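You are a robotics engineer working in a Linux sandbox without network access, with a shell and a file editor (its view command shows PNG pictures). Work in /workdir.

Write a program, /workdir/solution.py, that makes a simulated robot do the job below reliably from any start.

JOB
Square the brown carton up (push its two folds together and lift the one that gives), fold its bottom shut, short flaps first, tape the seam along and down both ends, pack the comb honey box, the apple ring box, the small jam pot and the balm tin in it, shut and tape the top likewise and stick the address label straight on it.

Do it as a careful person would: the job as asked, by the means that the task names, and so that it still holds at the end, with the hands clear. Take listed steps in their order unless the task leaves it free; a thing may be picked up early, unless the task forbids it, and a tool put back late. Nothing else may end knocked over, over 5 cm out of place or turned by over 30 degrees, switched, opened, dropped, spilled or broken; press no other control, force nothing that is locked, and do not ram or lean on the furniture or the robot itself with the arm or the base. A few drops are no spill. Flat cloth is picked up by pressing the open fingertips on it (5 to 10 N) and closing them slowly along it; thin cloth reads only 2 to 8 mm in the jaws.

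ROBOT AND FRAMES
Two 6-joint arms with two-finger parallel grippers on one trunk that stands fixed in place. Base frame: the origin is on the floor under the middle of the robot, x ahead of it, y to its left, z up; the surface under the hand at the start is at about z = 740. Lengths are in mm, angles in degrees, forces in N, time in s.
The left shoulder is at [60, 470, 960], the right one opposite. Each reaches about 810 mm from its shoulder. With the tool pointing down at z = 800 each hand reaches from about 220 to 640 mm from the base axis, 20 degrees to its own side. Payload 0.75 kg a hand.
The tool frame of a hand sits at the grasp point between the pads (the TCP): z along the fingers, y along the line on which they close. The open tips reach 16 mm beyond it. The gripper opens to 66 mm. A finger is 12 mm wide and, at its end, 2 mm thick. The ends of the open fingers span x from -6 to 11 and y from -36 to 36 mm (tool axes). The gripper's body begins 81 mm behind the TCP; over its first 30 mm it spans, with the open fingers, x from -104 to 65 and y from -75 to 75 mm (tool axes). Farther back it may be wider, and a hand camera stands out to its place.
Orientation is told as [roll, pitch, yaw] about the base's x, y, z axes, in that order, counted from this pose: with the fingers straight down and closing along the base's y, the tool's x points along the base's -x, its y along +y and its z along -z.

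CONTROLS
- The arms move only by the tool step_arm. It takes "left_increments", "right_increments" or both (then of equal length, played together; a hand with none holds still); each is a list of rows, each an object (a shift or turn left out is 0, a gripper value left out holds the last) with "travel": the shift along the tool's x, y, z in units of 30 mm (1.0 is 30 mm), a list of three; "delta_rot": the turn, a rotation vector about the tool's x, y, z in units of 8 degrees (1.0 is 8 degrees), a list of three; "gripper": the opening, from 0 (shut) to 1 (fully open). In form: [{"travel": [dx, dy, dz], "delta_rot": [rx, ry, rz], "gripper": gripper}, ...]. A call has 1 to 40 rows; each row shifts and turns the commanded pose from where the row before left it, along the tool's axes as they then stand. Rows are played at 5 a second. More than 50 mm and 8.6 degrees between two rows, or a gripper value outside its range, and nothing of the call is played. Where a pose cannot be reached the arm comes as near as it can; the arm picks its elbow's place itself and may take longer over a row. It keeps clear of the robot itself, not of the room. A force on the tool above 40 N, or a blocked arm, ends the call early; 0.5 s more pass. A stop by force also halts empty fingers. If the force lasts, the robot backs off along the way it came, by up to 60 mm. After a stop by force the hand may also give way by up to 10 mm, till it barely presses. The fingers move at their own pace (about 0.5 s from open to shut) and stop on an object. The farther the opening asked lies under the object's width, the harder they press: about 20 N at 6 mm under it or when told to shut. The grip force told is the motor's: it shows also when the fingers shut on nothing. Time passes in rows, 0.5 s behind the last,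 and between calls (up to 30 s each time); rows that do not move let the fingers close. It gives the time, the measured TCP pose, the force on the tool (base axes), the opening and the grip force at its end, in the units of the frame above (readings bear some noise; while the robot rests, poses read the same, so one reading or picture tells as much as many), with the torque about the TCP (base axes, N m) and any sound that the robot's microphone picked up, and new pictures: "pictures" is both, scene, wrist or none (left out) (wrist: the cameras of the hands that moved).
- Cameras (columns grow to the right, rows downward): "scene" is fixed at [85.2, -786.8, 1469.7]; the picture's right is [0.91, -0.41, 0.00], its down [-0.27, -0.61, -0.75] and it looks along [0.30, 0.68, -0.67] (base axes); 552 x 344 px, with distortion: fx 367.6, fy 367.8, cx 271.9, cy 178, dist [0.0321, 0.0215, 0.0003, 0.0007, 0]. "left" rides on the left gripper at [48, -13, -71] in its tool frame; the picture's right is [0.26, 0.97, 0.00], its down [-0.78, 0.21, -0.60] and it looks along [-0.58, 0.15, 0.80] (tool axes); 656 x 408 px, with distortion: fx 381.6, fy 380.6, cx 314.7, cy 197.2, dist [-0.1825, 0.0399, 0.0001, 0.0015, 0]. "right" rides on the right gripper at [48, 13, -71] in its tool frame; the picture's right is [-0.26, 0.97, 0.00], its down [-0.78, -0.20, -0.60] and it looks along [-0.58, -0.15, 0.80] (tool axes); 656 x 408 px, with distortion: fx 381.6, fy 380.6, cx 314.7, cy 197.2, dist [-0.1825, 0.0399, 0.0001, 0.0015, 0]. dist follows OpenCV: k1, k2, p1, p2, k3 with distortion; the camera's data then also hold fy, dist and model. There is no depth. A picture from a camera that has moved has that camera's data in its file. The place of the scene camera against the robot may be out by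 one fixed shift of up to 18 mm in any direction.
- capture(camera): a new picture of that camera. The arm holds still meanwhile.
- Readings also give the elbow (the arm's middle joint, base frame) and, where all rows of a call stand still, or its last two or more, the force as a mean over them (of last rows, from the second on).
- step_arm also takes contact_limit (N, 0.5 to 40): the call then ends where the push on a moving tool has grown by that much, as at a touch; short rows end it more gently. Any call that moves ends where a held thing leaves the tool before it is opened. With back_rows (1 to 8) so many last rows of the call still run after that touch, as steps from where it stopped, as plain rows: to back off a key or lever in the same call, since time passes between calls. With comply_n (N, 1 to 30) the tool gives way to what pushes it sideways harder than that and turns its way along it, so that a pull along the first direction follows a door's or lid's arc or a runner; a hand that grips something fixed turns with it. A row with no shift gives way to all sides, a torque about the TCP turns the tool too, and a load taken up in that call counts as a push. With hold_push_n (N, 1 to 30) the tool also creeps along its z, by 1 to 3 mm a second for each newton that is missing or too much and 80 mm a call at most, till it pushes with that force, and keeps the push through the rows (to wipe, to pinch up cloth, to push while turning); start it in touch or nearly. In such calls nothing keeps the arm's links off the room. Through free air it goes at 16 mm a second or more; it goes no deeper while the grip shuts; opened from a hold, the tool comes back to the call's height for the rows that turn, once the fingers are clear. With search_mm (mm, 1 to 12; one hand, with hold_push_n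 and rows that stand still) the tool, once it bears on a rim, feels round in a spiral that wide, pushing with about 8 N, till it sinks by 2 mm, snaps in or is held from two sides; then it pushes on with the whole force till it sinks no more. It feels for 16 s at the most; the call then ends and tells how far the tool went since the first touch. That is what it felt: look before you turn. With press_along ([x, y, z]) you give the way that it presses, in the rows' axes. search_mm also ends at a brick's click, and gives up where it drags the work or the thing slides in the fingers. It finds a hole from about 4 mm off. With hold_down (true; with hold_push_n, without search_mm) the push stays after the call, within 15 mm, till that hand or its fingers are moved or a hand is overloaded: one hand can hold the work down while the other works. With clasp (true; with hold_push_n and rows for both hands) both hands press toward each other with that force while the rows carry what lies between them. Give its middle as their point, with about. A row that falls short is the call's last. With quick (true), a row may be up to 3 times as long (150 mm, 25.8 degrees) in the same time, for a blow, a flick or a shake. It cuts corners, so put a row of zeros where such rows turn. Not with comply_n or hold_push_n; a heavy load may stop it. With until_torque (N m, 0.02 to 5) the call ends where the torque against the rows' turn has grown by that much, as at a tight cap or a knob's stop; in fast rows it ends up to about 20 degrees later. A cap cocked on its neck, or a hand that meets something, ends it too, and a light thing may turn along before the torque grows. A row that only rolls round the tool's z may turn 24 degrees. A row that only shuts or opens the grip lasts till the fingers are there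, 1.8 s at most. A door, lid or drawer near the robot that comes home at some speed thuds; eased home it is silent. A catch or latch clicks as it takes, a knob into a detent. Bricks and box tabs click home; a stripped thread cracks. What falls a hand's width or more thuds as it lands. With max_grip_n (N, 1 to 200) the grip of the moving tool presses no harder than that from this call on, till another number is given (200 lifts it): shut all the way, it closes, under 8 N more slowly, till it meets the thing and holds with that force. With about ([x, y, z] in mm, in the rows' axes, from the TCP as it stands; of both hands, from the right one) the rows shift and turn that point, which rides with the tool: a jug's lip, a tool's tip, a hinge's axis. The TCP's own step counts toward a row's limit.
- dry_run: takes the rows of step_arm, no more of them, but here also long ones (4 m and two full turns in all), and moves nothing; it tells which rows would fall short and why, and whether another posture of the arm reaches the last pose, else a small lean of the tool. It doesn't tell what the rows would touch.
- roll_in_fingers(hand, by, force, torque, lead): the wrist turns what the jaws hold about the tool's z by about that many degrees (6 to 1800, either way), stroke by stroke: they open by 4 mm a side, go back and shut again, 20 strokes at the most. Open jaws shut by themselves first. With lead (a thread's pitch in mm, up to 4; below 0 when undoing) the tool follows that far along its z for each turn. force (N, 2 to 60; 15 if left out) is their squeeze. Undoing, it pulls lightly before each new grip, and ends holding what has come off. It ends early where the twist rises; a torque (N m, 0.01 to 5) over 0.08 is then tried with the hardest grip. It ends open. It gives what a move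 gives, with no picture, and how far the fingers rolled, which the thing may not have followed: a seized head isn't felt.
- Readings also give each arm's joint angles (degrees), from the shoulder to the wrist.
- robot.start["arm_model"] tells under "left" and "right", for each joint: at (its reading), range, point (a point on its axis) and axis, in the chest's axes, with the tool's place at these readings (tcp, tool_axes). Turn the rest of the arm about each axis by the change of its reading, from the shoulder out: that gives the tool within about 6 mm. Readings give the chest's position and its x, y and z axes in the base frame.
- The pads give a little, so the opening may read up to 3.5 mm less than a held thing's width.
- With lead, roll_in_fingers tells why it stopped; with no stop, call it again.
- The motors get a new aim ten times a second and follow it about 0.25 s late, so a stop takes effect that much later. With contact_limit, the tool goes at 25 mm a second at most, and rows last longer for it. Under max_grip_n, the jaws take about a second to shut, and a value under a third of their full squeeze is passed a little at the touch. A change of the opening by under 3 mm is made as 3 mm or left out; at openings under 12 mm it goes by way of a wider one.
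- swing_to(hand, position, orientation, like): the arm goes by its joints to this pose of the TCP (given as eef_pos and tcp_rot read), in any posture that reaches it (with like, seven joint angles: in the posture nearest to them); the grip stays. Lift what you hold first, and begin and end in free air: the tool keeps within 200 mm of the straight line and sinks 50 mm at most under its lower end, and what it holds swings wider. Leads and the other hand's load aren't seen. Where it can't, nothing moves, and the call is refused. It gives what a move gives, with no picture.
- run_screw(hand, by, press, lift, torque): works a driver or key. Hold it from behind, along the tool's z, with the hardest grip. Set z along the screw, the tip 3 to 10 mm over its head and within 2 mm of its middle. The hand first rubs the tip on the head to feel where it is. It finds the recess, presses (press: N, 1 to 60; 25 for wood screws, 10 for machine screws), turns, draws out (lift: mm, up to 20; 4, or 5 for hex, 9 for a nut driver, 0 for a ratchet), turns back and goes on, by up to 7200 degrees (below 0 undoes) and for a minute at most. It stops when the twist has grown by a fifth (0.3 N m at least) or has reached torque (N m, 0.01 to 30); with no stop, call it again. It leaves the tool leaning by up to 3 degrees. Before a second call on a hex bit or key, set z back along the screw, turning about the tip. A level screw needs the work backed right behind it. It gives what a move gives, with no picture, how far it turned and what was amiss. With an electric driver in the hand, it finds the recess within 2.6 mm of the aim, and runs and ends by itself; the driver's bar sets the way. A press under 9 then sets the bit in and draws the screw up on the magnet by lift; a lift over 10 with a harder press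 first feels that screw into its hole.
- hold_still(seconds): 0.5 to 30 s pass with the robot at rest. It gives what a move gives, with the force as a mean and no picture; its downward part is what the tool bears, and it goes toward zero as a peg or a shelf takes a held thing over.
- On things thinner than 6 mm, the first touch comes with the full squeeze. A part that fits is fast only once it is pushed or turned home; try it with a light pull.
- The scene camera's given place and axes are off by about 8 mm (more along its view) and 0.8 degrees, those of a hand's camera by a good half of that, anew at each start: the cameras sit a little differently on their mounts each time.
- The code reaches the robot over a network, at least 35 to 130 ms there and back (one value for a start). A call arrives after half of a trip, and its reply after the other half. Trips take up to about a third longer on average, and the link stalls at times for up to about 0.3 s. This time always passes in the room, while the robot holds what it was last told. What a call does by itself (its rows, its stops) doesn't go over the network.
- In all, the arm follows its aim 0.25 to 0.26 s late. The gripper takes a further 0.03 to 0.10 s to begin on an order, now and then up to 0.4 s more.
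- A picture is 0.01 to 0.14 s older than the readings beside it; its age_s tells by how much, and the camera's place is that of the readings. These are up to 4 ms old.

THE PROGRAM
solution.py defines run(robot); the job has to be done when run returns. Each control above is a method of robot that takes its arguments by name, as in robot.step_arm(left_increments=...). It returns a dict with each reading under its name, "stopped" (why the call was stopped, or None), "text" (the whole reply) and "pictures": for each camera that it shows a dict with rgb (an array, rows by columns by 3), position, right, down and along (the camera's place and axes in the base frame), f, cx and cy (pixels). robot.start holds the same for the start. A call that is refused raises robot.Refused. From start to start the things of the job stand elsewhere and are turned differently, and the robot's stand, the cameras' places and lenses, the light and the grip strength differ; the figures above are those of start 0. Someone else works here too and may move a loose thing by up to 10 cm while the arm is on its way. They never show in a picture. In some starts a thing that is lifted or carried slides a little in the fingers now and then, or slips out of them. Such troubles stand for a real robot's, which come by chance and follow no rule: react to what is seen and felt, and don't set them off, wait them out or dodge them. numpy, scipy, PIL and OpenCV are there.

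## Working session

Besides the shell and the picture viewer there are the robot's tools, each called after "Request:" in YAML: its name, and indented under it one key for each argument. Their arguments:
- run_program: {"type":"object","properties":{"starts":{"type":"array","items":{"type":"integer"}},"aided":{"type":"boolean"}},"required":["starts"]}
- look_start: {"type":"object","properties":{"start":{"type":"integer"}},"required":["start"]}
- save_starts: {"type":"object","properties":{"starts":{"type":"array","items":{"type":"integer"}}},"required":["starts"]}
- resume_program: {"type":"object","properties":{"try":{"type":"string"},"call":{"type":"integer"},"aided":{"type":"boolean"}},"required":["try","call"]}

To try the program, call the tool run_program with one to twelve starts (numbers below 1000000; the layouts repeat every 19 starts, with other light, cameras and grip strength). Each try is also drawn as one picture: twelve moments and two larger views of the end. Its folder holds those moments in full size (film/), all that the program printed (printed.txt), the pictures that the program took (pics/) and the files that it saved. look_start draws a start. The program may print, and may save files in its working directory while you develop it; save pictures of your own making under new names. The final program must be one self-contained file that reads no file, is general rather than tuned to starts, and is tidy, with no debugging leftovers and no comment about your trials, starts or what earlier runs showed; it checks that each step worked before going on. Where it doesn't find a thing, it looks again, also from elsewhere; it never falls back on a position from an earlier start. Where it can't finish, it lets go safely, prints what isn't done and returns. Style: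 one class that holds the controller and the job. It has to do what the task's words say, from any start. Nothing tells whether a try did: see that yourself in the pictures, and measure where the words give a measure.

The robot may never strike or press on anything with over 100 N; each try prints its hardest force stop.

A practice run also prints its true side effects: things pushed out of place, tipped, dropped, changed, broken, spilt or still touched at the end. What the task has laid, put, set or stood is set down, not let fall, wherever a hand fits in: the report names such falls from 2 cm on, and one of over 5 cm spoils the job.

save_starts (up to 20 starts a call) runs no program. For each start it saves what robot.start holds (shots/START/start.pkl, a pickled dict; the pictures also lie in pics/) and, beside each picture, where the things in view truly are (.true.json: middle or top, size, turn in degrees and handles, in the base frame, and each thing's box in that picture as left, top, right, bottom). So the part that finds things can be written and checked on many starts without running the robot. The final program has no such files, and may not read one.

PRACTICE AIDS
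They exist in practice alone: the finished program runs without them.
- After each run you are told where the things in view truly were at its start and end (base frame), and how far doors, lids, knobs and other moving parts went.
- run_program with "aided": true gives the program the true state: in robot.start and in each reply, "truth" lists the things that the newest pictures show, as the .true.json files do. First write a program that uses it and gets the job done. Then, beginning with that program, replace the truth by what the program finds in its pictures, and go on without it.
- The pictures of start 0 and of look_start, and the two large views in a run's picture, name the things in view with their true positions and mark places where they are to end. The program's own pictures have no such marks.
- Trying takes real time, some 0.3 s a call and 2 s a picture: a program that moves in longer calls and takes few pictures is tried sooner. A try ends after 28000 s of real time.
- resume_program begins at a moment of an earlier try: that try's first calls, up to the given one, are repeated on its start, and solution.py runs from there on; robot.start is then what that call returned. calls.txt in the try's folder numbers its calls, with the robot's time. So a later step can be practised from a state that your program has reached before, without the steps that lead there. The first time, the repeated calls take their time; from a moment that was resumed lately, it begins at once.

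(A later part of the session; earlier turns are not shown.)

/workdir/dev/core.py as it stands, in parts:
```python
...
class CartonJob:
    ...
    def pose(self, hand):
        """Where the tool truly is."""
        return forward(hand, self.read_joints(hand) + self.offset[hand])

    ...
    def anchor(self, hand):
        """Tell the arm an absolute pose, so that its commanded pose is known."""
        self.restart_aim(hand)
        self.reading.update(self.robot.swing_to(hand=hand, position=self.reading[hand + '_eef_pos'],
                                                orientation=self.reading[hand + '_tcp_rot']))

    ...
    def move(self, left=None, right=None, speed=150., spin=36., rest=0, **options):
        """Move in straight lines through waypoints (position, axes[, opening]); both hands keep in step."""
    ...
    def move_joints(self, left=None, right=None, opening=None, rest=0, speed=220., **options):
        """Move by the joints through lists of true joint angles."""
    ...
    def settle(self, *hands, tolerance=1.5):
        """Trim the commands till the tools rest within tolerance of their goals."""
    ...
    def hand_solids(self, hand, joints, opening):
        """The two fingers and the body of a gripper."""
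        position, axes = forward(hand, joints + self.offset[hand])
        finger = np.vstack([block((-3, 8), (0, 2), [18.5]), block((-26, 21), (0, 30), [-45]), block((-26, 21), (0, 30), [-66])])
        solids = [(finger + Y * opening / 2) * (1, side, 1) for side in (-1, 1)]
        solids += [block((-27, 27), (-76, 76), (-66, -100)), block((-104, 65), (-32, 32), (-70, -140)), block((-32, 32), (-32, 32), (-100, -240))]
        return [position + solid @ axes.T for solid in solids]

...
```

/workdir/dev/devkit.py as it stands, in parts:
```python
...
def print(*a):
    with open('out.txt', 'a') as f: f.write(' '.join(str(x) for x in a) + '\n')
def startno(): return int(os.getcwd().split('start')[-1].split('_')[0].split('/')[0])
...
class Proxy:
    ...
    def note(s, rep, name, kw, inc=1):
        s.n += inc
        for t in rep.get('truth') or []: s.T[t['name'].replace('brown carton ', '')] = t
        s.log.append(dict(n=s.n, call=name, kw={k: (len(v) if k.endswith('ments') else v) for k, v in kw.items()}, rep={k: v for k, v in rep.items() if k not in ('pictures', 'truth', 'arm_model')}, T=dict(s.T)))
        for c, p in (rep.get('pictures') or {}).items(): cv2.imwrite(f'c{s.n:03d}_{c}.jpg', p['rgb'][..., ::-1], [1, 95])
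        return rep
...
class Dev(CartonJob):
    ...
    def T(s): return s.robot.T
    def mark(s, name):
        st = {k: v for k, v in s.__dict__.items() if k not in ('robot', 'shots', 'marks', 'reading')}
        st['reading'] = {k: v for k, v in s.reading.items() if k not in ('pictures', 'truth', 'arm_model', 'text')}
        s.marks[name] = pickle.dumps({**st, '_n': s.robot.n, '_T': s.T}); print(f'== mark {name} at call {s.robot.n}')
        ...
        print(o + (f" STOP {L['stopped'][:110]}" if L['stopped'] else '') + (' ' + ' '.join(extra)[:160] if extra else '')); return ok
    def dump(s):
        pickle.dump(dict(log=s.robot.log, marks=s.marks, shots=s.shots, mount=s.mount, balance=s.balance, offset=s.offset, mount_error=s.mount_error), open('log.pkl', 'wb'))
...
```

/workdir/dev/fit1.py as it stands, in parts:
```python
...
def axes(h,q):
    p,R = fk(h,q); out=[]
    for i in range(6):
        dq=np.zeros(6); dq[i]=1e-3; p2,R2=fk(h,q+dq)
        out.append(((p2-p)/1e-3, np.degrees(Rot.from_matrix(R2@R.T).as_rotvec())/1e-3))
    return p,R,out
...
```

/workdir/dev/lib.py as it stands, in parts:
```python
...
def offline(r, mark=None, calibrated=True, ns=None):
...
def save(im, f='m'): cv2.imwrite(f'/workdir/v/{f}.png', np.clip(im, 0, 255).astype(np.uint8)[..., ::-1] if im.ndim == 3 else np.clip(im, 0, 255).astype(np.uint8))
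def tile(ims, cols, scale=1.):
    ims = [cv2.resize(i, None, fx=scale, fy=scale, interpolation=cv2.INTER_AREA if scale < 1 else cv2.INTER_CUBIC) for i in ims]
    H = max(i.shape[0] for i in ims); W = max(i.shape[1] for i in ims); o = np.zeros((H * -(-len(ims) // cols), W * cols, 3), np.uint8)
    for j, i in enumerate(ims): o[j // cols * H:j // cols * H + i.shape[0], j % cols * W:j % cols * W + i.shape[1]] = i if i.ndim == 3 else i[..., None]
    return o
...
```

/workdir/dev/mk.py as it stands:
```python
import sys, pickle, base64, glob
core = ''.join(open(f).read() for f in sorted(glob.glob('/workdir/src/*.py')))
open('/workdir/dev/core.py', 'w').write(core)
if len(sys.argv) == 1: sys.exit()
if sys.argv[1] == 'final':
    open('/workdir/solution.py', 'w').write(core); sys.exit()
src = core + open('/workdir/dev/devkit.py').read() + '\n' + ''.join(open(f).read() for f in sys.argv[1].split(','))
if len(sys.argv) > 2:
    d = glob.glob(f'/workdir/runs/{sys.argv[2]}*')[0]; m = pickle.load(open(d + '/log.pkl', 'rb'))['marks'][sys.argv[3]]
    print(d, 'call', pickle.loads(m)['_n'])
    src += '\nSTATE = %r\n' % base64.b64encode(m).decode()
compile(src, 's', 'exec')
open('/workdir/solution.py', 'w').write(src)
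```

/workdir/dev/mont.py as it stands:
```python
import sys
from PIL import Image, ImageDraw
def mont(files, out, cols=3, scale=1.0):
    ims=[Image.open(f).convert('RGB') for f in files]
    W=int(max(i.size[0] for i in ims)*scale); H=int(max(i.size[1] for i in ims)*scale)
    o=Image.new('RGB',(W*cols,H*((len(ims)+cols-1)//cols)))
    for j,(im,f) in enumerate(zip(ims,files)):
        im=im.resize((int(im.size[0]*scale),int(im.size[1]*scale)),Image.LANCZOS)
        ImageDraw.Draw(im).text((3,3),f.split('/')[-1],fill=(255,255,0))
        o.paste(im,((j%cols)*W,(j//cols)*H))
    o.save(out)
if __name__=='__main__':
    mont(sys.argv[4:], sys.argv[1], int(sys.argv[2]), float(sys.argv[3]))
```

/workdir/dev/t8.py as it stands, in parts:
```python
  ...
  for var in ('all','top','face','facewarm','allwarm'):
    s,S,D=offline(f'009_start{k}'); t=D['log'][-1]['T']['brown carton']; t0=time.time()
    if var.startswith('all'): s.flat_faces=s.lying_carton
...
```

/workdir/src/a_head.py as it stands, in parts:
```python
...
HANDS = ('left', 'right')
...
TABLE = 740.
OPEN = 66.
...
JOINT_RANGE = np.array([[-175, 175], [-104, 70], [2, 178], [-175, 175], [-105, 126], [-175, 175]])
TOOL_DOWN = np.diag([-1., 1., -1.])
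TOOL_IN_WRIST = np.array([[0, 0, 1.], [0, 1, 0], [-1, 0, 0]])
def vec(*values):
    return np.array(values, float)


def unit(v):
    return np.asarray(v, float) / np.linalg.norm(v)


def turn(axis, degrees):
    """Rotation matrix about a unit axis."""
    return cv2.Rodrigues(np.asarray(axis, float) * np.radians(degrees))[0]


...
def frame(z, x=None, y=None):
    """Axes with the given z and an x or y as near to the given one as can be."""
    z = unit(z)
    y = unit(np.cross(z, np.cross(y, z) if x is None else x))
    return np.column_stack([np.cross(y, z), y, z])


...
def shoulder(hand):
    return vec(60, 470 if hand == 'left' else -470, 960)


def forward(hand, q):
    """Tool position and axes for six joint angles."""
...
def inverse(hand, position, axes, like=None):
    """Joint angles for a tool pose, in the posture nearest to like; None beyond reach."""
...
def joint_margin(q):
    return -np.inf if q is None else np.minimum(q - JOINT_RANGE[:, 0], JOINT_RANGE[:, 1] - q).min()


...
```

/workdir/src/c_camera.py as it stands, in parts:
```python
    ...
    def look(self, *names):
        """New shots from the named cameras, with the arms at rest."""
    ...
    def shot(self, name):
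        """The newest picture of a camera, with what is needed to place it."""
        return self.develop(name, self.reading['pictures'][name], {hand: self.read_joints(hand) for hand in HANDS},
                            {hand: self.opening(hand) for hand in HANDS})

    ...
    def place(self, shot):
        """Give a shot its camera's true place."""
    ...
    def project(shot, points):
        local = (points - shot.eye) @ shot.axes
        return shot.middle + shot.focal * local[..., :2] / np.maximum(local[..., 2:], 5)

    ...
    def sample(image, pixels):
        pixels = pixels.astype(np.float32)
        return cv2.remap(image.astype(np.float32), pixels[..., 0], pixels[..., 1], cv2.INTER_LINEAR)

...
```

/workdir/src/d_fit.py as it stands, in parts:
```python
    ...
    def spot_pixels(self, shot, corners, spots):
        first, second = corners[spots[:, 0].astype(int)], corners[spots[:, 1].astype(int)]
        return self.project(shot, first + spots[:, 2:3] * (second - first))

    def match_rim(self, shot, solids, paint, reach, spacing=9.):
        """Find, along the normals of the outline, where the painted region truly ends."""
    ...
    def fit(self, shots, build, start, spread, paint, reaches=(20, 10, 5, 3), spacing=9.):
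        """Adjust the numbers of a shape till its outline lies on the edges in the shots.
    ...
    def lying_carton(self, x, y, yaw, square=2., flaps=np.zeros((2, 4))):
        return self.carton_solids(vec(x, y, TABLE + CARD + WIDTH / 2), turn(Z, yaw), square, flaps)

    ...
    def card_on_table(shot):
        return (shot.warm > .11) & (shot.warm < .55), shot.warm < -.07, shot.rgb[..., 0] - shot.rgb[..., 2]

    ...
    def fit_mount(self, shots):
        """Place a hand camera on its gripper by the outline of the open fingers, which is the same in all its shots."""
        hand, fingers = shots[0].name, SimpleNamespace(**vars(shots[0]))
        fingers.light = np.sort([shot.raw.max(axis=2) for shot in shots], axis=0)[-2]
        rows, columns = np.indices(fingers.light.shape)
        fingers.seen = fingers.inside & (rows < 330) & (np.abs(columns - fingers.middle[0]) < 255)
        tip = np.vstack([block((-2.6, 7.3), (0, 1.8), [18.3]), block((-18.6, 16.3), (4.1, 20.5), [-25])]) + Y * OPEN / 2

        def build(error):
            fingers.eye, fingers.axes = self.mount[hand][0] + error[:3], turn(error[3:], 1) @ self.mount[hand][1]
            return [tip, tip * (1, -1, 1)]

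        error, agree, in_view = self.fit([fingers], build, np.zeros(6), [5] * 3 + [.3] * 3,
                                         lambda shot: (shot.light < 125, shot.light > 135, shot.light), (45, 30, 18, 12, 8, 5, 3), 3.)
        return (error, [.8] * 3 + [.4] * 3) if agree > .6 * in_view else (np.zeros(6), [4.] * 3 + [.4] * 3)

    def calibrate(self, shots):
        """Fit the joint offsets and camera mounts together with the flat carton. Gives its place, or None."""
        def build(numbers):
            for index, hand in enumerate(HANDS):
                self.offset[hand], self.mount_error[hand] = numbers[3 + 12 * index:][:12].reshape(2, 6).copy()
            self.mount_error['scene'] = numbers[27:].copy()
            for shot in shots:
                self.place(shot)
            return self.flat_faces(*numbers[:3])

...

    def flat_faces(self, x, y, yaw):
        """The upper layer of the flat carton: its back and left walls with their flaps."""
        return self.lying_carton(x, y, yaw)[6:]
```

```bash
cd /workdir/dev; sed -i 's/block((-2.6, 7.3), (0, 1.8), \[18.3\]), block((-18.6, 16.3), (4.1, 20.5), \[-25\])/block((-2, 7.9), (0, 1.8), [17]), block((-17.7, 16.9), (4.2, 20.5), [-27])/; s/return self.flat_faces(\*numbers\[:3\])/return self.lying_carton(*numbers[:3])/' ../src/d_fit.py; python3 - <<'E'
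a=open('/workdir/src/d_fit.py').read(); a=a[:a.index("\n    def flat_faces")]; open('/workdir/src/d_fit.py','w').write(a)
E
python3 mk.py; cat > t12.py <<'E'
from lib import *
np.set_printoptions(precision=2)
R={}
for k in (0,1,2,3,8,9):
    s,S,D=offline(f'009_start{k}'); t=D['log'][-1]['T']['brown carton']; tr=vec(*t['centre'][:2],t['yaw']); c=s.calibrate(S); S=[x for x in S if x.name!='scene']
    base=np.r_[c,s.offset['left'],s.mount_error['left'],s.offset['right'],s.mount_error['right']]
    for sh in S: sh.f0=sh.focal; sh.q0={h:q.copy() for h,q in sh.joints.items()}; sh.dr=[e for e in D['log'] if e['n']==sh.n][0]['drift']
    for var,n,sg in (('none',1,.001),('focal',1,1),('baseshift',3,4),('basetilt',2,.5),('sag',3,.5),('gain',6,1),('backlash',6,.3),('z',1,3),('sin',10,.5)):
        def build(x):
            for i,h in enumerate(HANDS): s.offset[h],s.mount_error[h]=x[3+12*i:][:12].reshape(2,6).copy()
            for sh in S:
                h=sh.name; e=x[27:].reshape(2,n)[HANDS.index(h)]; q=sh.q0[h].copy(); sh.focal=sh.f0
                p,Rr=forward(h,q); reach=np.hypot(*(p-130*Rr[:,2]-shoulder(h))[:2])
                if var=='focal': sh.focal=sh.f0*(1+e[0]/100)
                if var=='sag': q[1]+=e[0]*(reach-400)/100; q[2]+=e[1]*np.cos(np.radians(q[1]+q[2]-90)); q[4]+=e[2]*np.hypot(*Rr[:2,2])*np.cos(np.radians(q[3]))
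                if var=='gain': q+=e*(q-vec(30,10,95,20,60,0))/100
                if var=='sin': q[:5]+=e[:5]*np.sin(np.radians(2*q[:5]))+e[5:]*np.cos(np.radians(2*q[:5]))
                if var=='backlash': q+=e*sh.dr[h]
                sh.joints={**sh.q0,h:q}; s.place(sh)
                if var=='baseshift': sh.eye=sh.eye+e
                if var=='z': sh.eye=sh.eye+Z*e
                if var=='basetilt': T=turn(vec(*e,0),1); sh.eye=shoulder(h)+T@(sh.eye-shoulder(h)); sh.axes=T@sh.axes
            return s.lying_carton(*x[:3])
        x,a,nv=s.fit(S,build,np.r_[base,np.zeros(2*n)],[50,50,10]+([2]*6+[.8]*3+[.4]*3)*2+[sg]*2*n,s.card_on_table,(5,3,3))
        so=build(x); m=np.concatenate([(lambda sp,px,_:((s.spot_pixels(sh,np.vstack(so),sp)-px)*sp[:,3:]).sum(1))(*s.match_rim(sh,so,s.card_on_table(sh),3)) for sh in S])
        R.setdefault(var,[]).append(np.r_[np.median(np.abs(m)),x[:3]-tr,x[27:]])
for v,r in R.items(): r=np.array(r); print(v,'mad',r[:,0],'dx',r[:,1].round(),'\n     mean',r[:,4:].mean(0)[:12],'sd',r[:,4:].std(0)[:12])
E
python3 t12.py
```

```text
none mad [0.5  0.47 0.51 0.59 0.49 0.58] dx [ 5.  5.  7. -4. -8. -6.] 
     mean [0. 0.] sd [0. 0.]
focal mad [0.5  0.46 0.5  0.6  0.47 0.52] dx [ 5.  5.  7. -4. -8. -5.] 
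     mean [0.06 0.11] sd [0.06 0.25]
baseshift mad [0.5  0.42 0.5  0.56 0.46 0.51] dx [ 6.  5.  7. -3. -7. -4.] 
     mean [-0.01 -1.01 -1.18  0.    1.01 -0.43] sd [0.02 0.86 0.65 0.02 0.86 1.62]
basetilt mad [0.53 0.43 0.5  0.5  0.42 0.53] dx [ 5.  5.  7. -4. -6. -5.] 
     mean [-0.08 -0.18 -0.1  -0.09] sd [0.12 0.14 0.14 0.15]
sag mad [0.5  0.45 0.5  0.49 0.43 0.52] dx [ 5.  4.  7. -4. -7. -5.] 
     mean [-0.06 -0.04  0.07  0.05  0.2   0.06] sd [0.05 0.09 0.09 0.05 0.39 0.18]
gain mad [0.5  0.37 0.5  0.46 0.46 0.5 ] dx [ 5.  5.  7. -4. -7. -5.] 
     mean [-0.31 -0.13  0.16  0.09 -0.06 -0.01  0.    0.09 -0.23 -0.35 -0.12  0.03] sd [0.14 0.23 0.13 0.12 0.1  0.04 0.13 0.38 0.21 0.11 0.22 0.04]
backlash mad [0.5  0.38 0.5  0.49 0.45 0.53] dx [ 5.  5.  7. -3. -7. -6.] 
     mean [ 0.01  0.03  0.06  0.06  0.01  0.04 -0.06  0.04 -0.01 -0.04 -0.   -0.02] sd [0.02 0.06 0.04 0.03 0.02 0.05 0.01 0.06 0.03 0.03 0.02 0.05]
z mad [0.5  0.44 0.5  0.57 0.46 0.56] dx [ 5.  4.  7. -4. -7. -6.] 
     mean [-0.71 -0.31] sd [0.56 1.51]
sin mad [0.47 0.34 0.48 0.43 0.37 0.5 ] dx [ 5.  5.  8. -4. -6. -5.] 
     mean [ 0.1  -0.09 -0.02  0.07  0.05  0.06  0.03 -0.09 -0.01 -0.02  0.    0.05] sd [0.08 0.08 0.07 0.06 0.09 0.04 0.05 0.07 0.04 0.06 0.06 0.18]
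```

```bash
cd /workdir/src; python3 - <<'E'
a=open('a_head.py').read()
a=a.replace("""TOOL_DOWN =""","""SURVEY = {
    'left': [(39, 21, 55, 11, 113, 28), (40, 10, 89, 18, 94, 23), (23, 47, 66, 79, 89, 50), (35, -7, 129, 95, 52, 33),
             (71, 18, 94, -15, 22, 146), (69, 22, 78, -18, 66, -21), (48, 15, 94, 5, 30, -105), (29, 33, 78, 45, 59, -151)],
    'right': [(24, 7, 76, 13, 113, 12), (-5, 3, 92, -11, 105, -19), (-50, 8, 128, 55, 96, 49), (13, 24, 88, 33, 80, 124),
              (40, -3, 106, 2, 91, 9), (-2, 26, 86, 25, 103, -68), (27, 2, 111, 5, 55, -143), (-42, -12, 138, 32, 73, -136)]}
TOOL_DOWN =""")
open('a_head.py','w').write(a)
E
cat > e_survey.py <<'E'

    # ---------------------------------------------------------------- looking the table over

    def survey(self):
        """Look at the table from many sides. Gives the shots."""
        shots = []
        for index, (left, right) in enumerate(zip(SURVEY['left'], SURVEY['right'])):
            scene = index in (1, 7)
            self.move_joints(left, right, opening=OPEN, rest=2, pictures='both' if scene else 'wrist')
            shots += [self.shot(name) for name in HANDS + ('scene',) * scene]
        return shots
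E
cd ../dev; python3 - <<'E'
a=open('devkit.py').read()
a=a.replace("    def dump(s):","""    def begin(s):
        for h in HANDS: s.anchor(h)
        c = s.flat = s.calibrate(s.survey()); t = s.T['brown carton']; s.gyaw = c[2] - t['yaw']
        s.gauge = vec(*c[:2], 0) - turn(Z, s.gyaw) @ vec(*t['centre'][:2], 0); print('flat', c, s.quality); s.mark('seen')
    def true(s, p): return turn(Z, s.gyaw) @ vec(*p) + s.gauge
    def tpose(s, name): t = s.T[name]; return s.true(t['centre']), turn(Z, t['yaw'] + s.gyaw)
    def go(s, left=None, right=None, **kw):
        s.move_joints(*[None if t is None else [inverse(h, *w[:2]) for w in (t if isinstance(t, list) else [t])] for h, t in zip(HANDS, (left, right))], **kw)
    def view(s, h, eye, target, up=None, off=10):
        best = None; d = unit(vec(*target) - eye)
        for a in range(0, 360, 10):
            R = frame(d, y=vec(.01, .02, 1)) @ turn(Z, a) @ turn(X, -off) @ s.mount[h][1].T; q = inverse(h, eye - R @ s.mount[h][0], R)
            if joint_margin(q) > 6:
                c = np.abs(q - s.goal[h])[3:].sum() + 4 * max(0, 900 - min(x[:, 2].min() for x in s.hand_solids(h, q, 66)))
                if best is None or c < best[0]: best = c, q
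        if best is None: return print('no view')
        s.move_joints(**{h: best[1]}, opening=OPEN); return s.look(h)[0]
    def dump(s):""")
open('devkit.py','w').write(a)
E
cat > e6.py <<'E'
def square(s, pre):
    s.show = 'C'; c = vec(*s.flat[:2], TABLE); u, v, _ = turn(Z, s.flat[2]).T
    def L(uu, z, lean=22):
        R = frame(-Z * np.cos(np.radians(lean)) + u * np.sin(np.radians(lean)), x=u); return c + u * uu + Z * z - R @ vec(7, 0, 17), R, 50
    def R_(uu, z, lean):
        R = frame(-Z * np.cos(np.radians(lean)) - u * np.sin(np.radians(lean)), x=-u); return c + u * uu + Z * z - R @ vec(7, 0, 17), R, 50
    s.go(L(-128, 150), R_(300, 150, 15), opening=50)
    s.move(L(-128, 25), R_(300, 25, 15)); s.settle(*HANDS)
    s.move(L(-128, 0), R_(300, 2, 15), speed=40)
    s.move(L(-120, 0), R_(290, 2, 15), speed=30)
    s.move(L(-120 + pre / 2, 0), R_(290 - pre / 2, 2, 15), speed=30, pictures='both')
    for a0 in (8, 16, 30, 45, 60, 75, 90, 100):
        a = np.radians(a0); k = max(0, 1 - a0 / 40)
        s.move(L(-120 + pre / 2 * k + 2, 0), R_(120 + 170 * np.cos(a) + 3.6 * np.sin(a) - pre / 2 * k, 170 * np.sin(a) - 10, 15 - a0 / 6), speed=60, pictures='both' if a0 in (30, 60, 100) else 'none')
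    s.move(L(-150, 40), R_(200, 220, 0), speed=60); s.robot.hold_still(seconds=3); s.move(L(-200, 200), R_(250, 250, 0), pictures='both'); s.mark('sq')
def gun(s):
    s.show = 'G'; p, G = s.tpose('red tape gun'); R = frame(-Z, x=-G[:, 0]); g = p + G @ vec(-40, -17, 0); g[2] = 765
    s.go(None, (g + Z * 130, R), opening=50); s.move(None, (g + Z * 55, R)); s.settle('right'); s.move(None, (g, R), speed=60); s.settle('right')
    s.move(None, (g, R, 0), rest=4); tp, tR = s.pose('right'); p, G = s.tpose('red tape gun'); Gt = tR.T @ G; rt = tR.T @ (p + G @ vec(141.5, -50.5, 0) - tp)
    s.move(None, (g + Z * 40, R), speed=40); s.move(None, (g + Z * 90, R), speed=60, pictures='both')
    def at(roller, th, t=Y):
        th = np.radians(th); back = Z * np.cos(th) + t * np.sin(th); Gw = frame(np.cross(Z, t), x=-back); R = Gw @ Gt.T; return roller - R @ rt, R
    s.move(None, (g + Z * 220, R)); s.go(None, at(vec(400, -400, 860), 20)); s.view('left', vec(330, -80, 1000), (400, -400, 850)); s.look('right', 'scene'); s.mark('gun')
def exp(s):
    s.begin(); k = startno()
    if k == 43: gun(s)
    else: square(s, 14 if k == 5 else 30)
E
python3 mk.py e6.py
```

```text
(no output)
```

Request:
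run_program:
  starts: [5,24,43]
  aided: true

```text
start 5: the program ran to its end; ended at 66 s after 29 calls; force stops 3, the hardest at 40 N; side effects: none; picture: runs/010_start5/film.png
truly, at the start (base frame, mm): brown carton middle [358.0, -145.0, 742.0], turned -90.0 degrees; comb honey box middle [253.0, 70.0, 755.0], turned -87.0 degrees; brown carton inside top [313.0, -145.0, 828.0], turned -90.0 degrees; apple ring box middle [380.0, 79.0, 758.0], turned 174.0 degrees; small jam pot middle [292.0, 238.0, 759.0], turned 8.0 degrees; balm tin middle [435.0, 207.0, 753.0], turned -171.0 degrees; address label middle [503.0, 100.0, 815.0], turned -90.0 degrees; label feeder middle [529.0, 100.0, 777.0], turned -90.0 degrees; brown carton left wall middle [358.0, -110.0, 749.0], turned to 2.0 degrees (shut 90.0, open 0.0); brown carton left bottom flap middle [268.0, -110.0, 749.0], turned to 0.0 degrees (shut 90.0, open 0.0); brown carton front bottom flap middle [264.0, -145.0, 742.0], turned to 0.0 degrees (shut 90.0, open 0.0); brown carton left top flap middle [448.0, -110.0, 749.0], turned to 0.0 degrees (shut 90.0, open 0.0); brown carton back wall middle [358.0, -315.0, 752.0], turned to 178.0 degrees (shut 90.0, open 0.0); brown carton back bottom flap middle [264.0, -315.0, 752.0], turned to 0.0 degrees (shut 90.0, open 0.0); brown carton front top flap middle [452.0, -145.0, 742.0], turned to 0.0 degrees (shut 90.0, open 0.0); brown carton back top flap middle [452.0, -315.0, 752.0], turned to 0.0 degrees (shut 90.0, open 0.0)
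truly, at the end (base frame, mm): brown carton middle [369.0, -97.0, 742.0], turned -89.0 degrees; comb honey box middle [253.0, 70.0, 755.0], turned -87.0 degrees; brown carton inside top [325.0, -97.0, 828.0], turned -89.0 degrees; apple ring box middle [380.0, 79.0, 758.0], turned 174.0 degrees; small jam pot middle [292.0, 238.0, 759.0], turned 8.0 degrees; balm tin middle [435.0, 207.0, 753.0], turned -171.0 degrees; address label middle [503.0, 100.0, 815.0], turned -90.0 degrees; brown carton left wall middle [369.0, -61.0, 749.0], turned to 2.0 degrees (shut 90.0, open 0.0); label feeder middle [529.0, 100.0, 777.0], turned -90.0 degrees; brown carton left bottom flap middle [279.0, -63.0, 748.0], turned to 0.3 degrees (shut 90.0, open 0.0); brown carton left top flap middle [459.0, -60.0, 748.0], turned to 0.2 degrees (shut 90.0, open 0.0); brown carton front bottom flap middle [275.0, -98.0, 742.0], turned to 0.1 degrees (shut 90.0, open 0.0); brown carton back wall middle [372.0, -266.0, 752.0], turned to 178.0 degrees (shut 90.0, open 0.0); brown carton right bottom flap middle [282.0, -303.0, 745.0], turned to -0.0 degrees (shut 90.0, open 0.0); brown carton front top flap middle [463.0, -95.0, 742.0], turned to 0.1 degrees (shut 90.0, open 0.0); red tape gun middle [392.0, -576.0, 769.0], turned 10.0 degrees
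truly, parts that move: brown carton left wall turns from 90 (shut) to 0 (open) degrees: 2 at the start, 2 to 2 on the way, 2 at the end; brown carton left bottom flap turns from 90 (shut) to 0 (open) degrees: 0 at the start, 0 to 0.3 on the way, 0.3 at the end; brown carton front bottom flap turns from 90 (shut) to 0 (open) degrees: 0 at the start, 0 to 0.1 on the way, 0.1 at the end; brown carton left top flap turns from 90 (shut) to 0 (open) degrees: 0 at the start, 0 to 0.2 on the way, 0.2 at the end; brown carton back wall turns from 90 (shut) to 0 (open) degrees: 178 at the start, 178 to 178 on the way, 178 at the end; brown carton back bottom flap turns from 90 (shut) to 0 (open) degrees: 0 at the start, 0 to 0.3 on the way, 0.3 at the end; brown carton front top flap turns from 90 (shut) to 0 (open) degrees: 0 at the start, 0 to 0.1 on the way, 0.1 at the end; brown carton back top flap turns from 90 (shut) to 0 (open) degrees: 0 at the start, 0 to 0.4 on the way, 0.4 at the end

start 24: the program ran to its end; ended at 71 s after 29 calls; force stops 3, the hardest at 40 N; side effects: none; picture: runs/010_start24/film.png
truly, at the start (base frame, mm): brown carton middle [358.0, -145.0, 742.0], turned -90.0 degrees; comb honey box middle [253.0, 70.0, 755.0], turned -87.0 degrees; brown carton inside top [313.0, -145.0, 828.0], turned -90.0 degrees; apple ring box middle [380.0, 79.0, 758.0], turned 174.0 degrees; small jam pot middle [292.0, 238.0, 759.0], turned 8.0 degrees; balm tin middle [435.0, 207.0, 753.0], turned -171.0 degrees; address label middle [503.0, 100.0, 815.0], turned -90.0 degrees; label feeder middle [529.0, 100.0, 777.0], turned -90.0 degrees; brown carton left bottom flap middle [268.0, -110.0, 749.0], turned to 0.0 degrees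 (shut 90.0, open 0.0); brown carton left wall middle [358.0, -110.0, 749.0], turned to 2.0 degrees (shut 90.0, open 0.0); brown carton front bottom flap middle [264.0, -145.0, 742.0], turned to 0.0 degrees (shut 90.0, open 0.0); brown carton back bottom flap middle [264.0, -315.0, 752.0], turned to 0.0 degrees (shut 90.0, open 0.0); brown carton back wall middle [358.0, -315.0, 752.0], turned to 178.0 degrees (shut 90.0, open 0.0); brown carton left top flap middle [448.0, -110.0, 749.0], turned to 0.0 degrees (shut 90.0, open 0.0); brown carton front top flap middle [452.0, -145.0, 742.0], turned to 0.0 degrees (shut 90.0, open 0.0); brown carton right bottom flap middle [268.0, -350.0, 745.0], turned to -0.0 degrees (shut 90.0, open 0.0)
truly, at the end (base frame, mm): brown carton middle [369.0, -139.0, 742.0], turned -88.0 degrees; comb honey box middle [253.0, 70.0, 755.0], turned -87.0 degrees; brown carton inside top [325.0, -141.0, 828.0], turned -88.0 degrees; apple ring box middle [380.0, 79.0, 758.0], turned 174.0 degrees; small jam pot middle [292.0, 238.0, 759.0], turned 8.0 degrees; balm tin middle [435.0, 207.0, 753.0], turned -171.0 degrees; address label middle [503.0, 100.0, 815.0], turned -90.0 degrees; label feeder middle [529.0, 100.0, 777.0], turned -90.0 degrees; brown carton right wall middle [375.0, -344.0, 745.0], turned to 2.0 degrees (shut 90.0, open 0.0); brown carton back wall middle [374.0, -309.0, 752.0], turned to 178.0 degrees (shut 90.0, open 0.0); brown carton left wall middle [368.0, -104.0, 749.0], turned to 2.0 degrees (shut 90.0, open 0.0); brown carton right bottom flap middle [286.0, -347.0, 745.0], turned to -0.0 degrees (shut 90.0, open 0.0); brown carton back bottom flap middle [281.0, -312.0, 751.0], turned to 0.4 degrees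 (shut 90.0, open 0.0); brown carton left bottom flap middle [278.0, -107.0, 749.0], turned to 0.1 degrees (shut 90.0, open 0.0); brown carton right top flap middle [465.0, -341.0, 745.0], turned to -0.0 degrees (shut 90.0, open 0.0); brown carton left top flap middle [458.0, -101.0, 748.0], turned to 0.3 degrees (shut 90.0, open 0.0)
truly, parts that move: brown carton left bottom flap turns from 90 (shut) to 0 (open) degrees: 0 at the start, -0.3 to 0.1 on the way, 0.1 at the end; brown carton left wall turns from 90 (shut) to 0 (open) degrees: 2 at the start, 2 to 2.1 on the way, 2 at the end; brown carton front bottom flap turns from 90 (shut) to 0 (open) degrees: 0 at the start, 0 to 0.7 on the way, 0.2 at the end; brown carton back bottom flap turns from 90 (shut) to 0 (open) degrees: 0 at the start, 0 to 0.4 on the way, 0.4 at the end; brown carton back wall turns from 90 (shut) to 0 (open) degrees: 178 at the start, 177.9 to 178 on the way, 178 at the end; brown carton left top flap turns from 90 (shut) to 0 (open) degrees: 0 at the start, 0 to 0.3 on the way, 0.3 at the end; brown carton front top flap turns from 90 (shut) to 0 (open) degrees: 0 at the start, 0 to 0 on the way, 0 at the end; brown carton right bottom flap turns from 90 (shut) to 0 (open) degrees: -0 at the start, -0 to -0 on the way, -0 at the end

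start 43: the program ran to its end; ended at 60 s after 22 calls; force stops 0; side effects: parcel gun is still touched; picture: runs/010_start43/film.png
truly, at the start (base frame, mm): brown carton middle [358.0, -145.0, 742.0], turned -90.0 degrees; comb honey box middle [253.0, 70.0, 755.0], turned -87.0 degrees; brown carton inside top [313.0, -145.0, 828.0], turned -90.0 degrees; apple ring box middle [380.0, 79.0, 758.0], turned 174.0 degrees; small jam pot middle [292.0, 238.0, 759.0], turned 8.0 degrees; balm tin middle [435.0, 207.0, 753.0], turned -171.0 degrees; address label middle [503.0, 100.0, 815.0], turned -90.0 degrees; label feeder middle [529.0, 100.0, 777.0], turned -90.0 degrees; brown carton left wall middle [358.0, -110.0, 749.0], turned to 2.0 degrees (shut 90.0, open 0.0); brown carton left bottom flap middle [268.0, -110.0, 749.0], turned to 0.0 degrees (shut 90.0, open 0.0); brown carton front bottom flap middle [264.0, -145.0, 742.0], turned to 0.0 degrees (shut 90.0, open 0.0); brown carton left top flap middle [448.0, -110.0, 749.0], turned to 0.0 degrees (shut 90.0, open 0.0); brown carton front top flap middle [452.0, -145.0, 742.0], turned to 0.0 degrees (shut 90.0, open 0.0); brown carton back wall middle [358.0, -315.0, 752.0], turned to 178.0 degrees (shut 90.0, open 0.0); brown carton back bottom flap middle [264.0, -315.0, 752.0], turned to 0.0 degrees (shut 90.0, open 0.0); brown carton back top flap middle [452.0, -315.0, 752.0], turned to 0.0 degrees (shut 90.0, open 0.0)
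truly, at the end (base frame, mm): comb honey box middle [253.0, 70.0, 755.0], turned -87.0 degrees; brown carton inside top [313.0, -145.0, 828.0], turned -90.0 degrees; apple ring box middle [380.0, 79.0, 758.0], turned 174.0 degrees; small jam pot middle [292.0, 238.0, 759.0], turned 8.0 degrees; balm tin middle [435.0, 207.0, 753.0], turned -171.0 degrees; address label middle [503.0, 100.0, 815.0], turned -90.0 degrees; red tape gun middle [425.0, -399.0, 1005.0], turned -25.0 degrees; brown carton left wall middle [358.0, -110.0, 749.0], turned to 2.0 degrees (shut 90.0, open 0.0); brown carton left bottom flap middle [268.0, -110.0, 749.0], turned to 0.0 degrees (shut 90.0, open 0.0); brown carton left top flap middle [448.0, -110.0, 749.0], turned to 0.0 degrees (shut 90.0, open 0.0); brown carton front bottom flap middle [264.0, -145.0, 742.0], turned to 0.0 degrees (shut 90.0, open 0.0); brown carton front top flap middle [452.0, -145.0, 742.0], turned to 0.0 degrees (shut 90.0, open 0.0); brown carton back wall middle [358.0, -315.0, 752.0], turned to 178.0 degrees (shut 90.0, open 0.0); brown carton back bottom flap middle [264.0, -315.0, 752.0], turned to 0.0 degrees (shut 90.0, open 0.0); brown carton back top flap middle [452.0, -315.0, 752.0], turned to 0.0 degrees (shut 90.0, open 0.0); brown carton right wall middle [358.0, -350.0, 745.0], turned to 2.0 degrees (shut 90.0, open 0.0)
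truly, parts that move: brown carton left wall turns from 90 (shut) to 0 (open) degrees: 2 at the start, 2 to 2 on the way, 2 at the end; brown carton left bottom flap turns from 90 (shut) to 0 (open) degrees: 0 at the start, 0 to 0 on the way, 0 at the end; brown carton front bottom flap turns from 90 (shut) to 0 (open) degrees: 0 at the start, 0 to 0 on the way, 0 at the end; brown carton left top flap turns from 90 (shut) to 0 (open) degrees: 0 at the start, 0 to 0 on the way, 0 at the end; brown carton front top flap turns from 90 (shut) to 0 (open) degrees: 0 at the start, 0 to 0 on the way, 0 at the end; brown carton back wall turns from 90 (shut) to 0 (open) degrees: 178 at the start, 178 to 178 on the way, 178 at the end; brown carton back bottom flap turns from 90 (shut) to 0 (open) degrees: 0 at the start, 0 to 0 on the way, 0 at the end; brown carton back top flap turns from 90 (shut) to 0 (open) degrees: 0 at the start, 0 to 0 on the way, 0 at the end
```

```bash
cd /workdir/runs; for k in 5 24 43; do tail -n +9 010_start$k/out.txt | cut -c1-230; done; ls 010_start43 010_start5 | grep -v 'c00\|c010'| tr '\n' ' '
```

```text
flat [ 359.1 -145.7  -89.6] (1588, 1915)
== mark seen at call 10
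#11 41s L[361 -5 900] e[2 0 -3] F[-6 8 -1] g50 R[360 -458 906] e[-1 -1 1] F[-9 1 0] g50 C[358, -145, 742] y-90 t0 W2
#12 42s L[358 -8 776] e[0 -3 -2] F[1 -1 2] g50 R[362 -457 782] e[1 0 2] F[3 0 3] g50 C[358, -145, 742] y-90 t0 W2
#13 43s L[358 -6 774] e[0 -1 -4] F[4 -6 -4] g50 R[362 -457 779] e[1 0 0] F[3 0 3] g50 C[358, -145, 742] y-90 t0 W2
#14 44s L[358 -1 773] e[0 4 -5] F[6 -10 -4] g50 C[358, -145, 742] y-90 t0 W2
#15 45s L[357 -5 777] e[-1 0 -2] F[2 -2 -4] g50 C[358, -145, 742] y-90 t0 W2
#16 47s L[359 -7 762] e[0 -3 9] F[-3 5 3] g50 R[362 -456 757] e[1 0 0] F[3 -1 4] g50 C[358, -145, 742] y-90 t0 W2
#17 48s L[359 -14 760] e[1 -1 7] F[-7 10 3] g50 R[363 -447 757] e[2 -1 0] F[2 -2 2] g50 C[358, -144, 742] y-90 t0 W2
#18 48s L[362 -17 760] e[4 3 7] F[-8 19 8] g50 R[364 -446 756] e[3 -6 0] F[5 -9 5] g50 C[360, -143, 742] y-90 t0 W2
#19 49s L[362 -17 760] e[4 4 7] F[-9 20 8] g50 R[362 -445 766] e[1 -5 -2] F[7 -8 -7] g50 C[360, -143, 745] y-91 t1 W2
#20 50s L[362 -17 760] e[4 2 7] F[0 6 7] g50 R[361 -444 790] e[0 -7 -2] F[2 -9 -6] g50 C[359, -143, 752] y-91 t5 W2
#21 52s L[362 -15 763] e[4 2 9] F[7 -4 0] g50 R[364 -430 831] e[3 -7 0] F[-1 -9 -6] g50 C[359, -143, 752] y-91 t5 W2
#22 53s L[364 -14 766] e[5 1 13] F[6 -4 2] g50 R[363 -409 866] e[2 -12 0] F[-1 -11 -4] g50 C[359, -143, 752] y-91 t5 W2
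#23 54s L[366 -9 767] e[8 6 14] F[1 12 9] g51 R[365 -393 897] e[4 -31 4] F[0 -32 4] g50 C[359, -143, 752] y-91 t5 W2
#24 56s L[367 -7 768] e[0 0 0] F[1 0 0] g50 R[372 -389 904] e[0 0 0] F[8 2 0] g50 C[359, -143, 752] y-91 t5 W2 STOP stopped in row 4 (right hand): the force on the tool passed its limit at 40 N (the readings are from after the
#25 58s L[369 -6 769] e[0 0 0] F[0 0 1] g50 R[378 -381 917] e[0 0 0] F[6 2 2] g50 C[359, -143, 752] y-91 t5 W2 STOP stopped in row 7 (right hand): the force on the tool passed its limit at 40 N (the readings are from after the
#26 59s L[371 -4 770] e[0 0 0] F[0 0 1] g50 R[385 -376 926] e[0 0 0] F[7 2 2] g50 C[359, -143, 752] y-91 t5 W2 STOP stopped in row 6 (right hand): the force on the tool passed its limit at 40 N (the readings are from after the
#27 61s L[361 12 805] e[3 -5 12] F[7 -11 -4] g50 R[360 -352 984] e[-1 1 7] F[-1 0 -6] g50 C[359, -143, 752] y-91 t5 W2
#29 66s L[356 67 967] e[-2 0 13] F[-2 1 -6] g50 R[360 -401 1014] e[-1 1 7] F[0 0 -6] g50 C[369, -97, 742] y-89 t0 W2
== mark sq at call 29
flat [ 359.8 -146.2  -89.6] (1621, 1880)
== mark seen at call 10
#11 41s L[360 -5 902] e[2 0 -1] F[-4 8 1] g50 R[363 -459 906] e[1 -2 1] F[-8 1 -1] g50 C[358, -145, 742] y-90 t0 W2
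#12 43s L[358 -6 777] e[-1 0 -1] F[2 -2 3] g50 R[364 -458 782] e[2 0 2] F[2 -1 3] g50 C[358, -145, 742] y-90 t0 W2
#13 44s R[363 -457 779] e[1 0 -1] F[3 0 3] g50 C[358, -145, 742] y-90 t0 W2
#14 45s L[358 -5 776] e[-1 0 -2] F[2 -4 -2] g50 C[358, -145, 742] y-90 t0 W2
#15 46s L[359 -5 777] e[0 1 -1] F[-3 5 -2] g50 C[358, -145, 742] y-90 t0 W2
#16 48s L[359 -6 755] e[1 -1 2] F[-7 9 6] g50 R[362 -458 757] e[0 0 0] F[2 -2 3] g50 C[358, -145, 742] y-90 t0 W2
#17 49s L[362 -12 755] e[3 1 1] F[-7 12 5] g50 R[363 -448 756] e[1 -1 -1] F[3 -3 1] g50 C[358, -145, 742] y-90 t0 W2
#18 50s L[366 -14 755] e[0 0 0] F[2 -1 5] g50 R[364 -449 756] e[0 0 0] F[0 -1 4] g50 C[361, -146, 742] y-90 t0 W2 STOP stopped in row 3 (left hand): the force on the tool passed its limit at 40 N (the readings are from after the 
#19 51s L[368 -15 755] e[9 12 2] F[-10 31 7] g50 R[366 -449 770] e[4 -15 1] F[3 -21 -6] g50 C[363, -147, 746] y-90 t2 W2
#20 52s L[370 -15 755] e[12 10 2] F[8 3 -2] g50 R[366 -448 794] e[4 -16 2] F[-2 -20 -5] g50 C[365, -147, 753] y-91 t5 W2
#21 54s L[370 -9 755] e[11 10 2] F[8 1 -4] g50 R[366 -436 835] e[5 -15 4] F[-1 -18 -3] g50 C[365, -140, 765] y-91 t11 W2
#22 55s L[370 -4 755] e[12 12 2] F[7 5 -2] g50 R[367 -421 872] e[6 -23 6] F[-1 -27 0] g50 C[365, -132, 776] y-90 t16 W2
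#23 57s L[370 -2 755] e[0 0 0] F[3 -2 3] g50 R[374 -413 896] e[0 0 0] F[3 0 4] g50 C[368, -129, 782] y-90 t19 W2 STOP stopped in row 4 (right hand): the force on the tool passed its limit at 40 N (the readings are from after the
#24 59s L[376 2 755] e[0 0 0] F[6 -6 2] g50 R[378 -404 909] e[0 0 0] F[4 0 2] g50 C[372, -124, 785] y-90 t21 W2.1 STOP stopped in row 6 (right hand): the force on the tool passed its limit at 40 N (the readings are from after the
#25 62s L[362 -21 764] e[3 -5 10] F[-6 9 1] g50 R[360 -276 921] e[-1 1 4] F[-8 -6 -2] g50 C[369, -139, 742] y-88 t0 W2
#26 63s L[362 -22 764] e[3 -6 11] F[-5 6 2] g50 R[360 -247 918] e[-1 0 4] F[-8 -6 -1] g50 C[369, -139, 742] y-88 t0 W2
#27 66s L[360 11 804] e[2 -6 11] F[6 -9 -4] g50 R[360 -352 980] e[-1 1 3] F[8 3 0] g50 C[369, -139, 742] y-88 t0 W2
#29 71s L[358 66 964] e[0 -1 11] F[-1 1 -5] g50 R[359 -402 1010] e[-3 1 3] F[0 0 -6] g50 C[369, -139, 742] y-88 t0 W2
== mark sq at call 29
flat [ 358.9 -144.9  -89.6] (1516, 1843)
== mark seen at call 10
#11 38s R[360 -601 896] e[0 -1 1] F[-8 2 1] g50 G[392, -576, 769] y10 t0 h[303, -609, 769]
#12 39s R[362 -601 823] e[2 -1 3] F[2 -2 4] g50 G[392, -576, 769] y10 t0 h[303, -609, 769]
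#13 40s R[359 -600 819] e[0 0 -1] F[2 -1 3] g50 G[392, -576, 769] y10 t0 h[303, -609, 769]
#14 42s R[360 -600 765] e[0 0 0] F[2 -1 3] g50 G[392, -576, 769] y10 t0 h[303, -609, 769]
#15 44s R[360 -600 764] e[0 0 -1] F[4 -1 7] g22 G[392, -576, 769] y10 t0 h[303, -609, 769]
#16 45s R[355 -598 800] e[-4 1 -5] F[-3 1 -12] g22 G[390, -574, 797] y10 t11 h[303, -607, 815]
#17 47s R[356 -598 850] e[-3 2 -5] F[-1 1 -12] g22 G[391, -573, 835] y10 t27 h[312, -605, 877]
#18 48s R[358 -601 981] e[-2 -1 -4] F[0 -1 -10] g22 G[391, -576, 958] y10 t37 h[320, -606, 1014]
#19 54s R[406 -370 1038] e[1 -1 -4] F[8 4 -8] g22 G[426, -400, 1006] y-25 t123 h[372, -358, 1072]
#20 58s L[357 -157 968] e[0 0 -4] F[-10 16 -2] g66 G[425, -399, 1005] y-25 t123 h[371, -357, 1071]
#21 59s L[358 -158 968] e[1 0 -4] F[3 -5 3] g66 G[425, -399, 1005] y-25 t123 h[371, -357, 1071]
#22 60s R[404 -369 1037] e[-1 0 -5] F[6 3 -6] g22 G[425, -399, 1005] y-25 t123 h[371, -357, 1071]
== mark gun at call 22
010_start43: c017_right.jpg c017_scene.jpg c021_left.jpg c022_right.jpg c022_scene.jpg calls.txt film film.png log.pkl out.txt pics printed.txt solution.py  010_start5: c018_left.jpg c018_right.jpg c018_scene.jpg c021_left.jpg c021_right.jpg c021_scene.jpg c023_left.jpg c023_right.jpg c023_scene.jpg c026_left.jpg c026_right.jpg c026_scene.jpg c029_left.jpg c029_right.jpg c029_scene.jpg calls.txt film film.png log.pkl out.txt pics printed.txt solution.py 
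```

```bash
cd /workdir/dev; cat > t13.py <<'E'
from lib import *
best=[]
for k in (2,3,4,5,6):
    s,S,D=offline(f'009_start{k}'); s.calibrate(S); t=D['log'][-1]['T']['leaflet']; c=vec(*t['centre']); R=turn(Z,t['yaw']); ex=R[:,0]; ey=unit(R[:,1]*150+Z*262)
    xs=np.arange(-230,230,.5); ys=np.arange(180,-180,-.5); P=c-R[:,1]*20+xs[None,:,None]*ex+ys[:,None,None]*ey
    for sh in S:
        uv=s.project(sh,P); m=s.sample(sh.seen,uv)*((P-sh.eye)@sh.axes[:,2]>50); sc=m[100:400,:500].mean()/np.linalg.norm(sh.eye-c)
        best.append((sc,s.sample(sh.rgb,uv)*m[...,None]))
best.sort(key=lambda x:-x[0]); save(tile([b[1] for b in best[:2]],2,.85))
E
python3 t13.py; python3 mont.py ../v/n.png 3 0.8 ../runs/010_start24/c0{21,23}_{left,right,scene}.jpg ../runs/010_start43/c0{21_left,22_right,22_scene}.jpg
```

```text
(no output)
```

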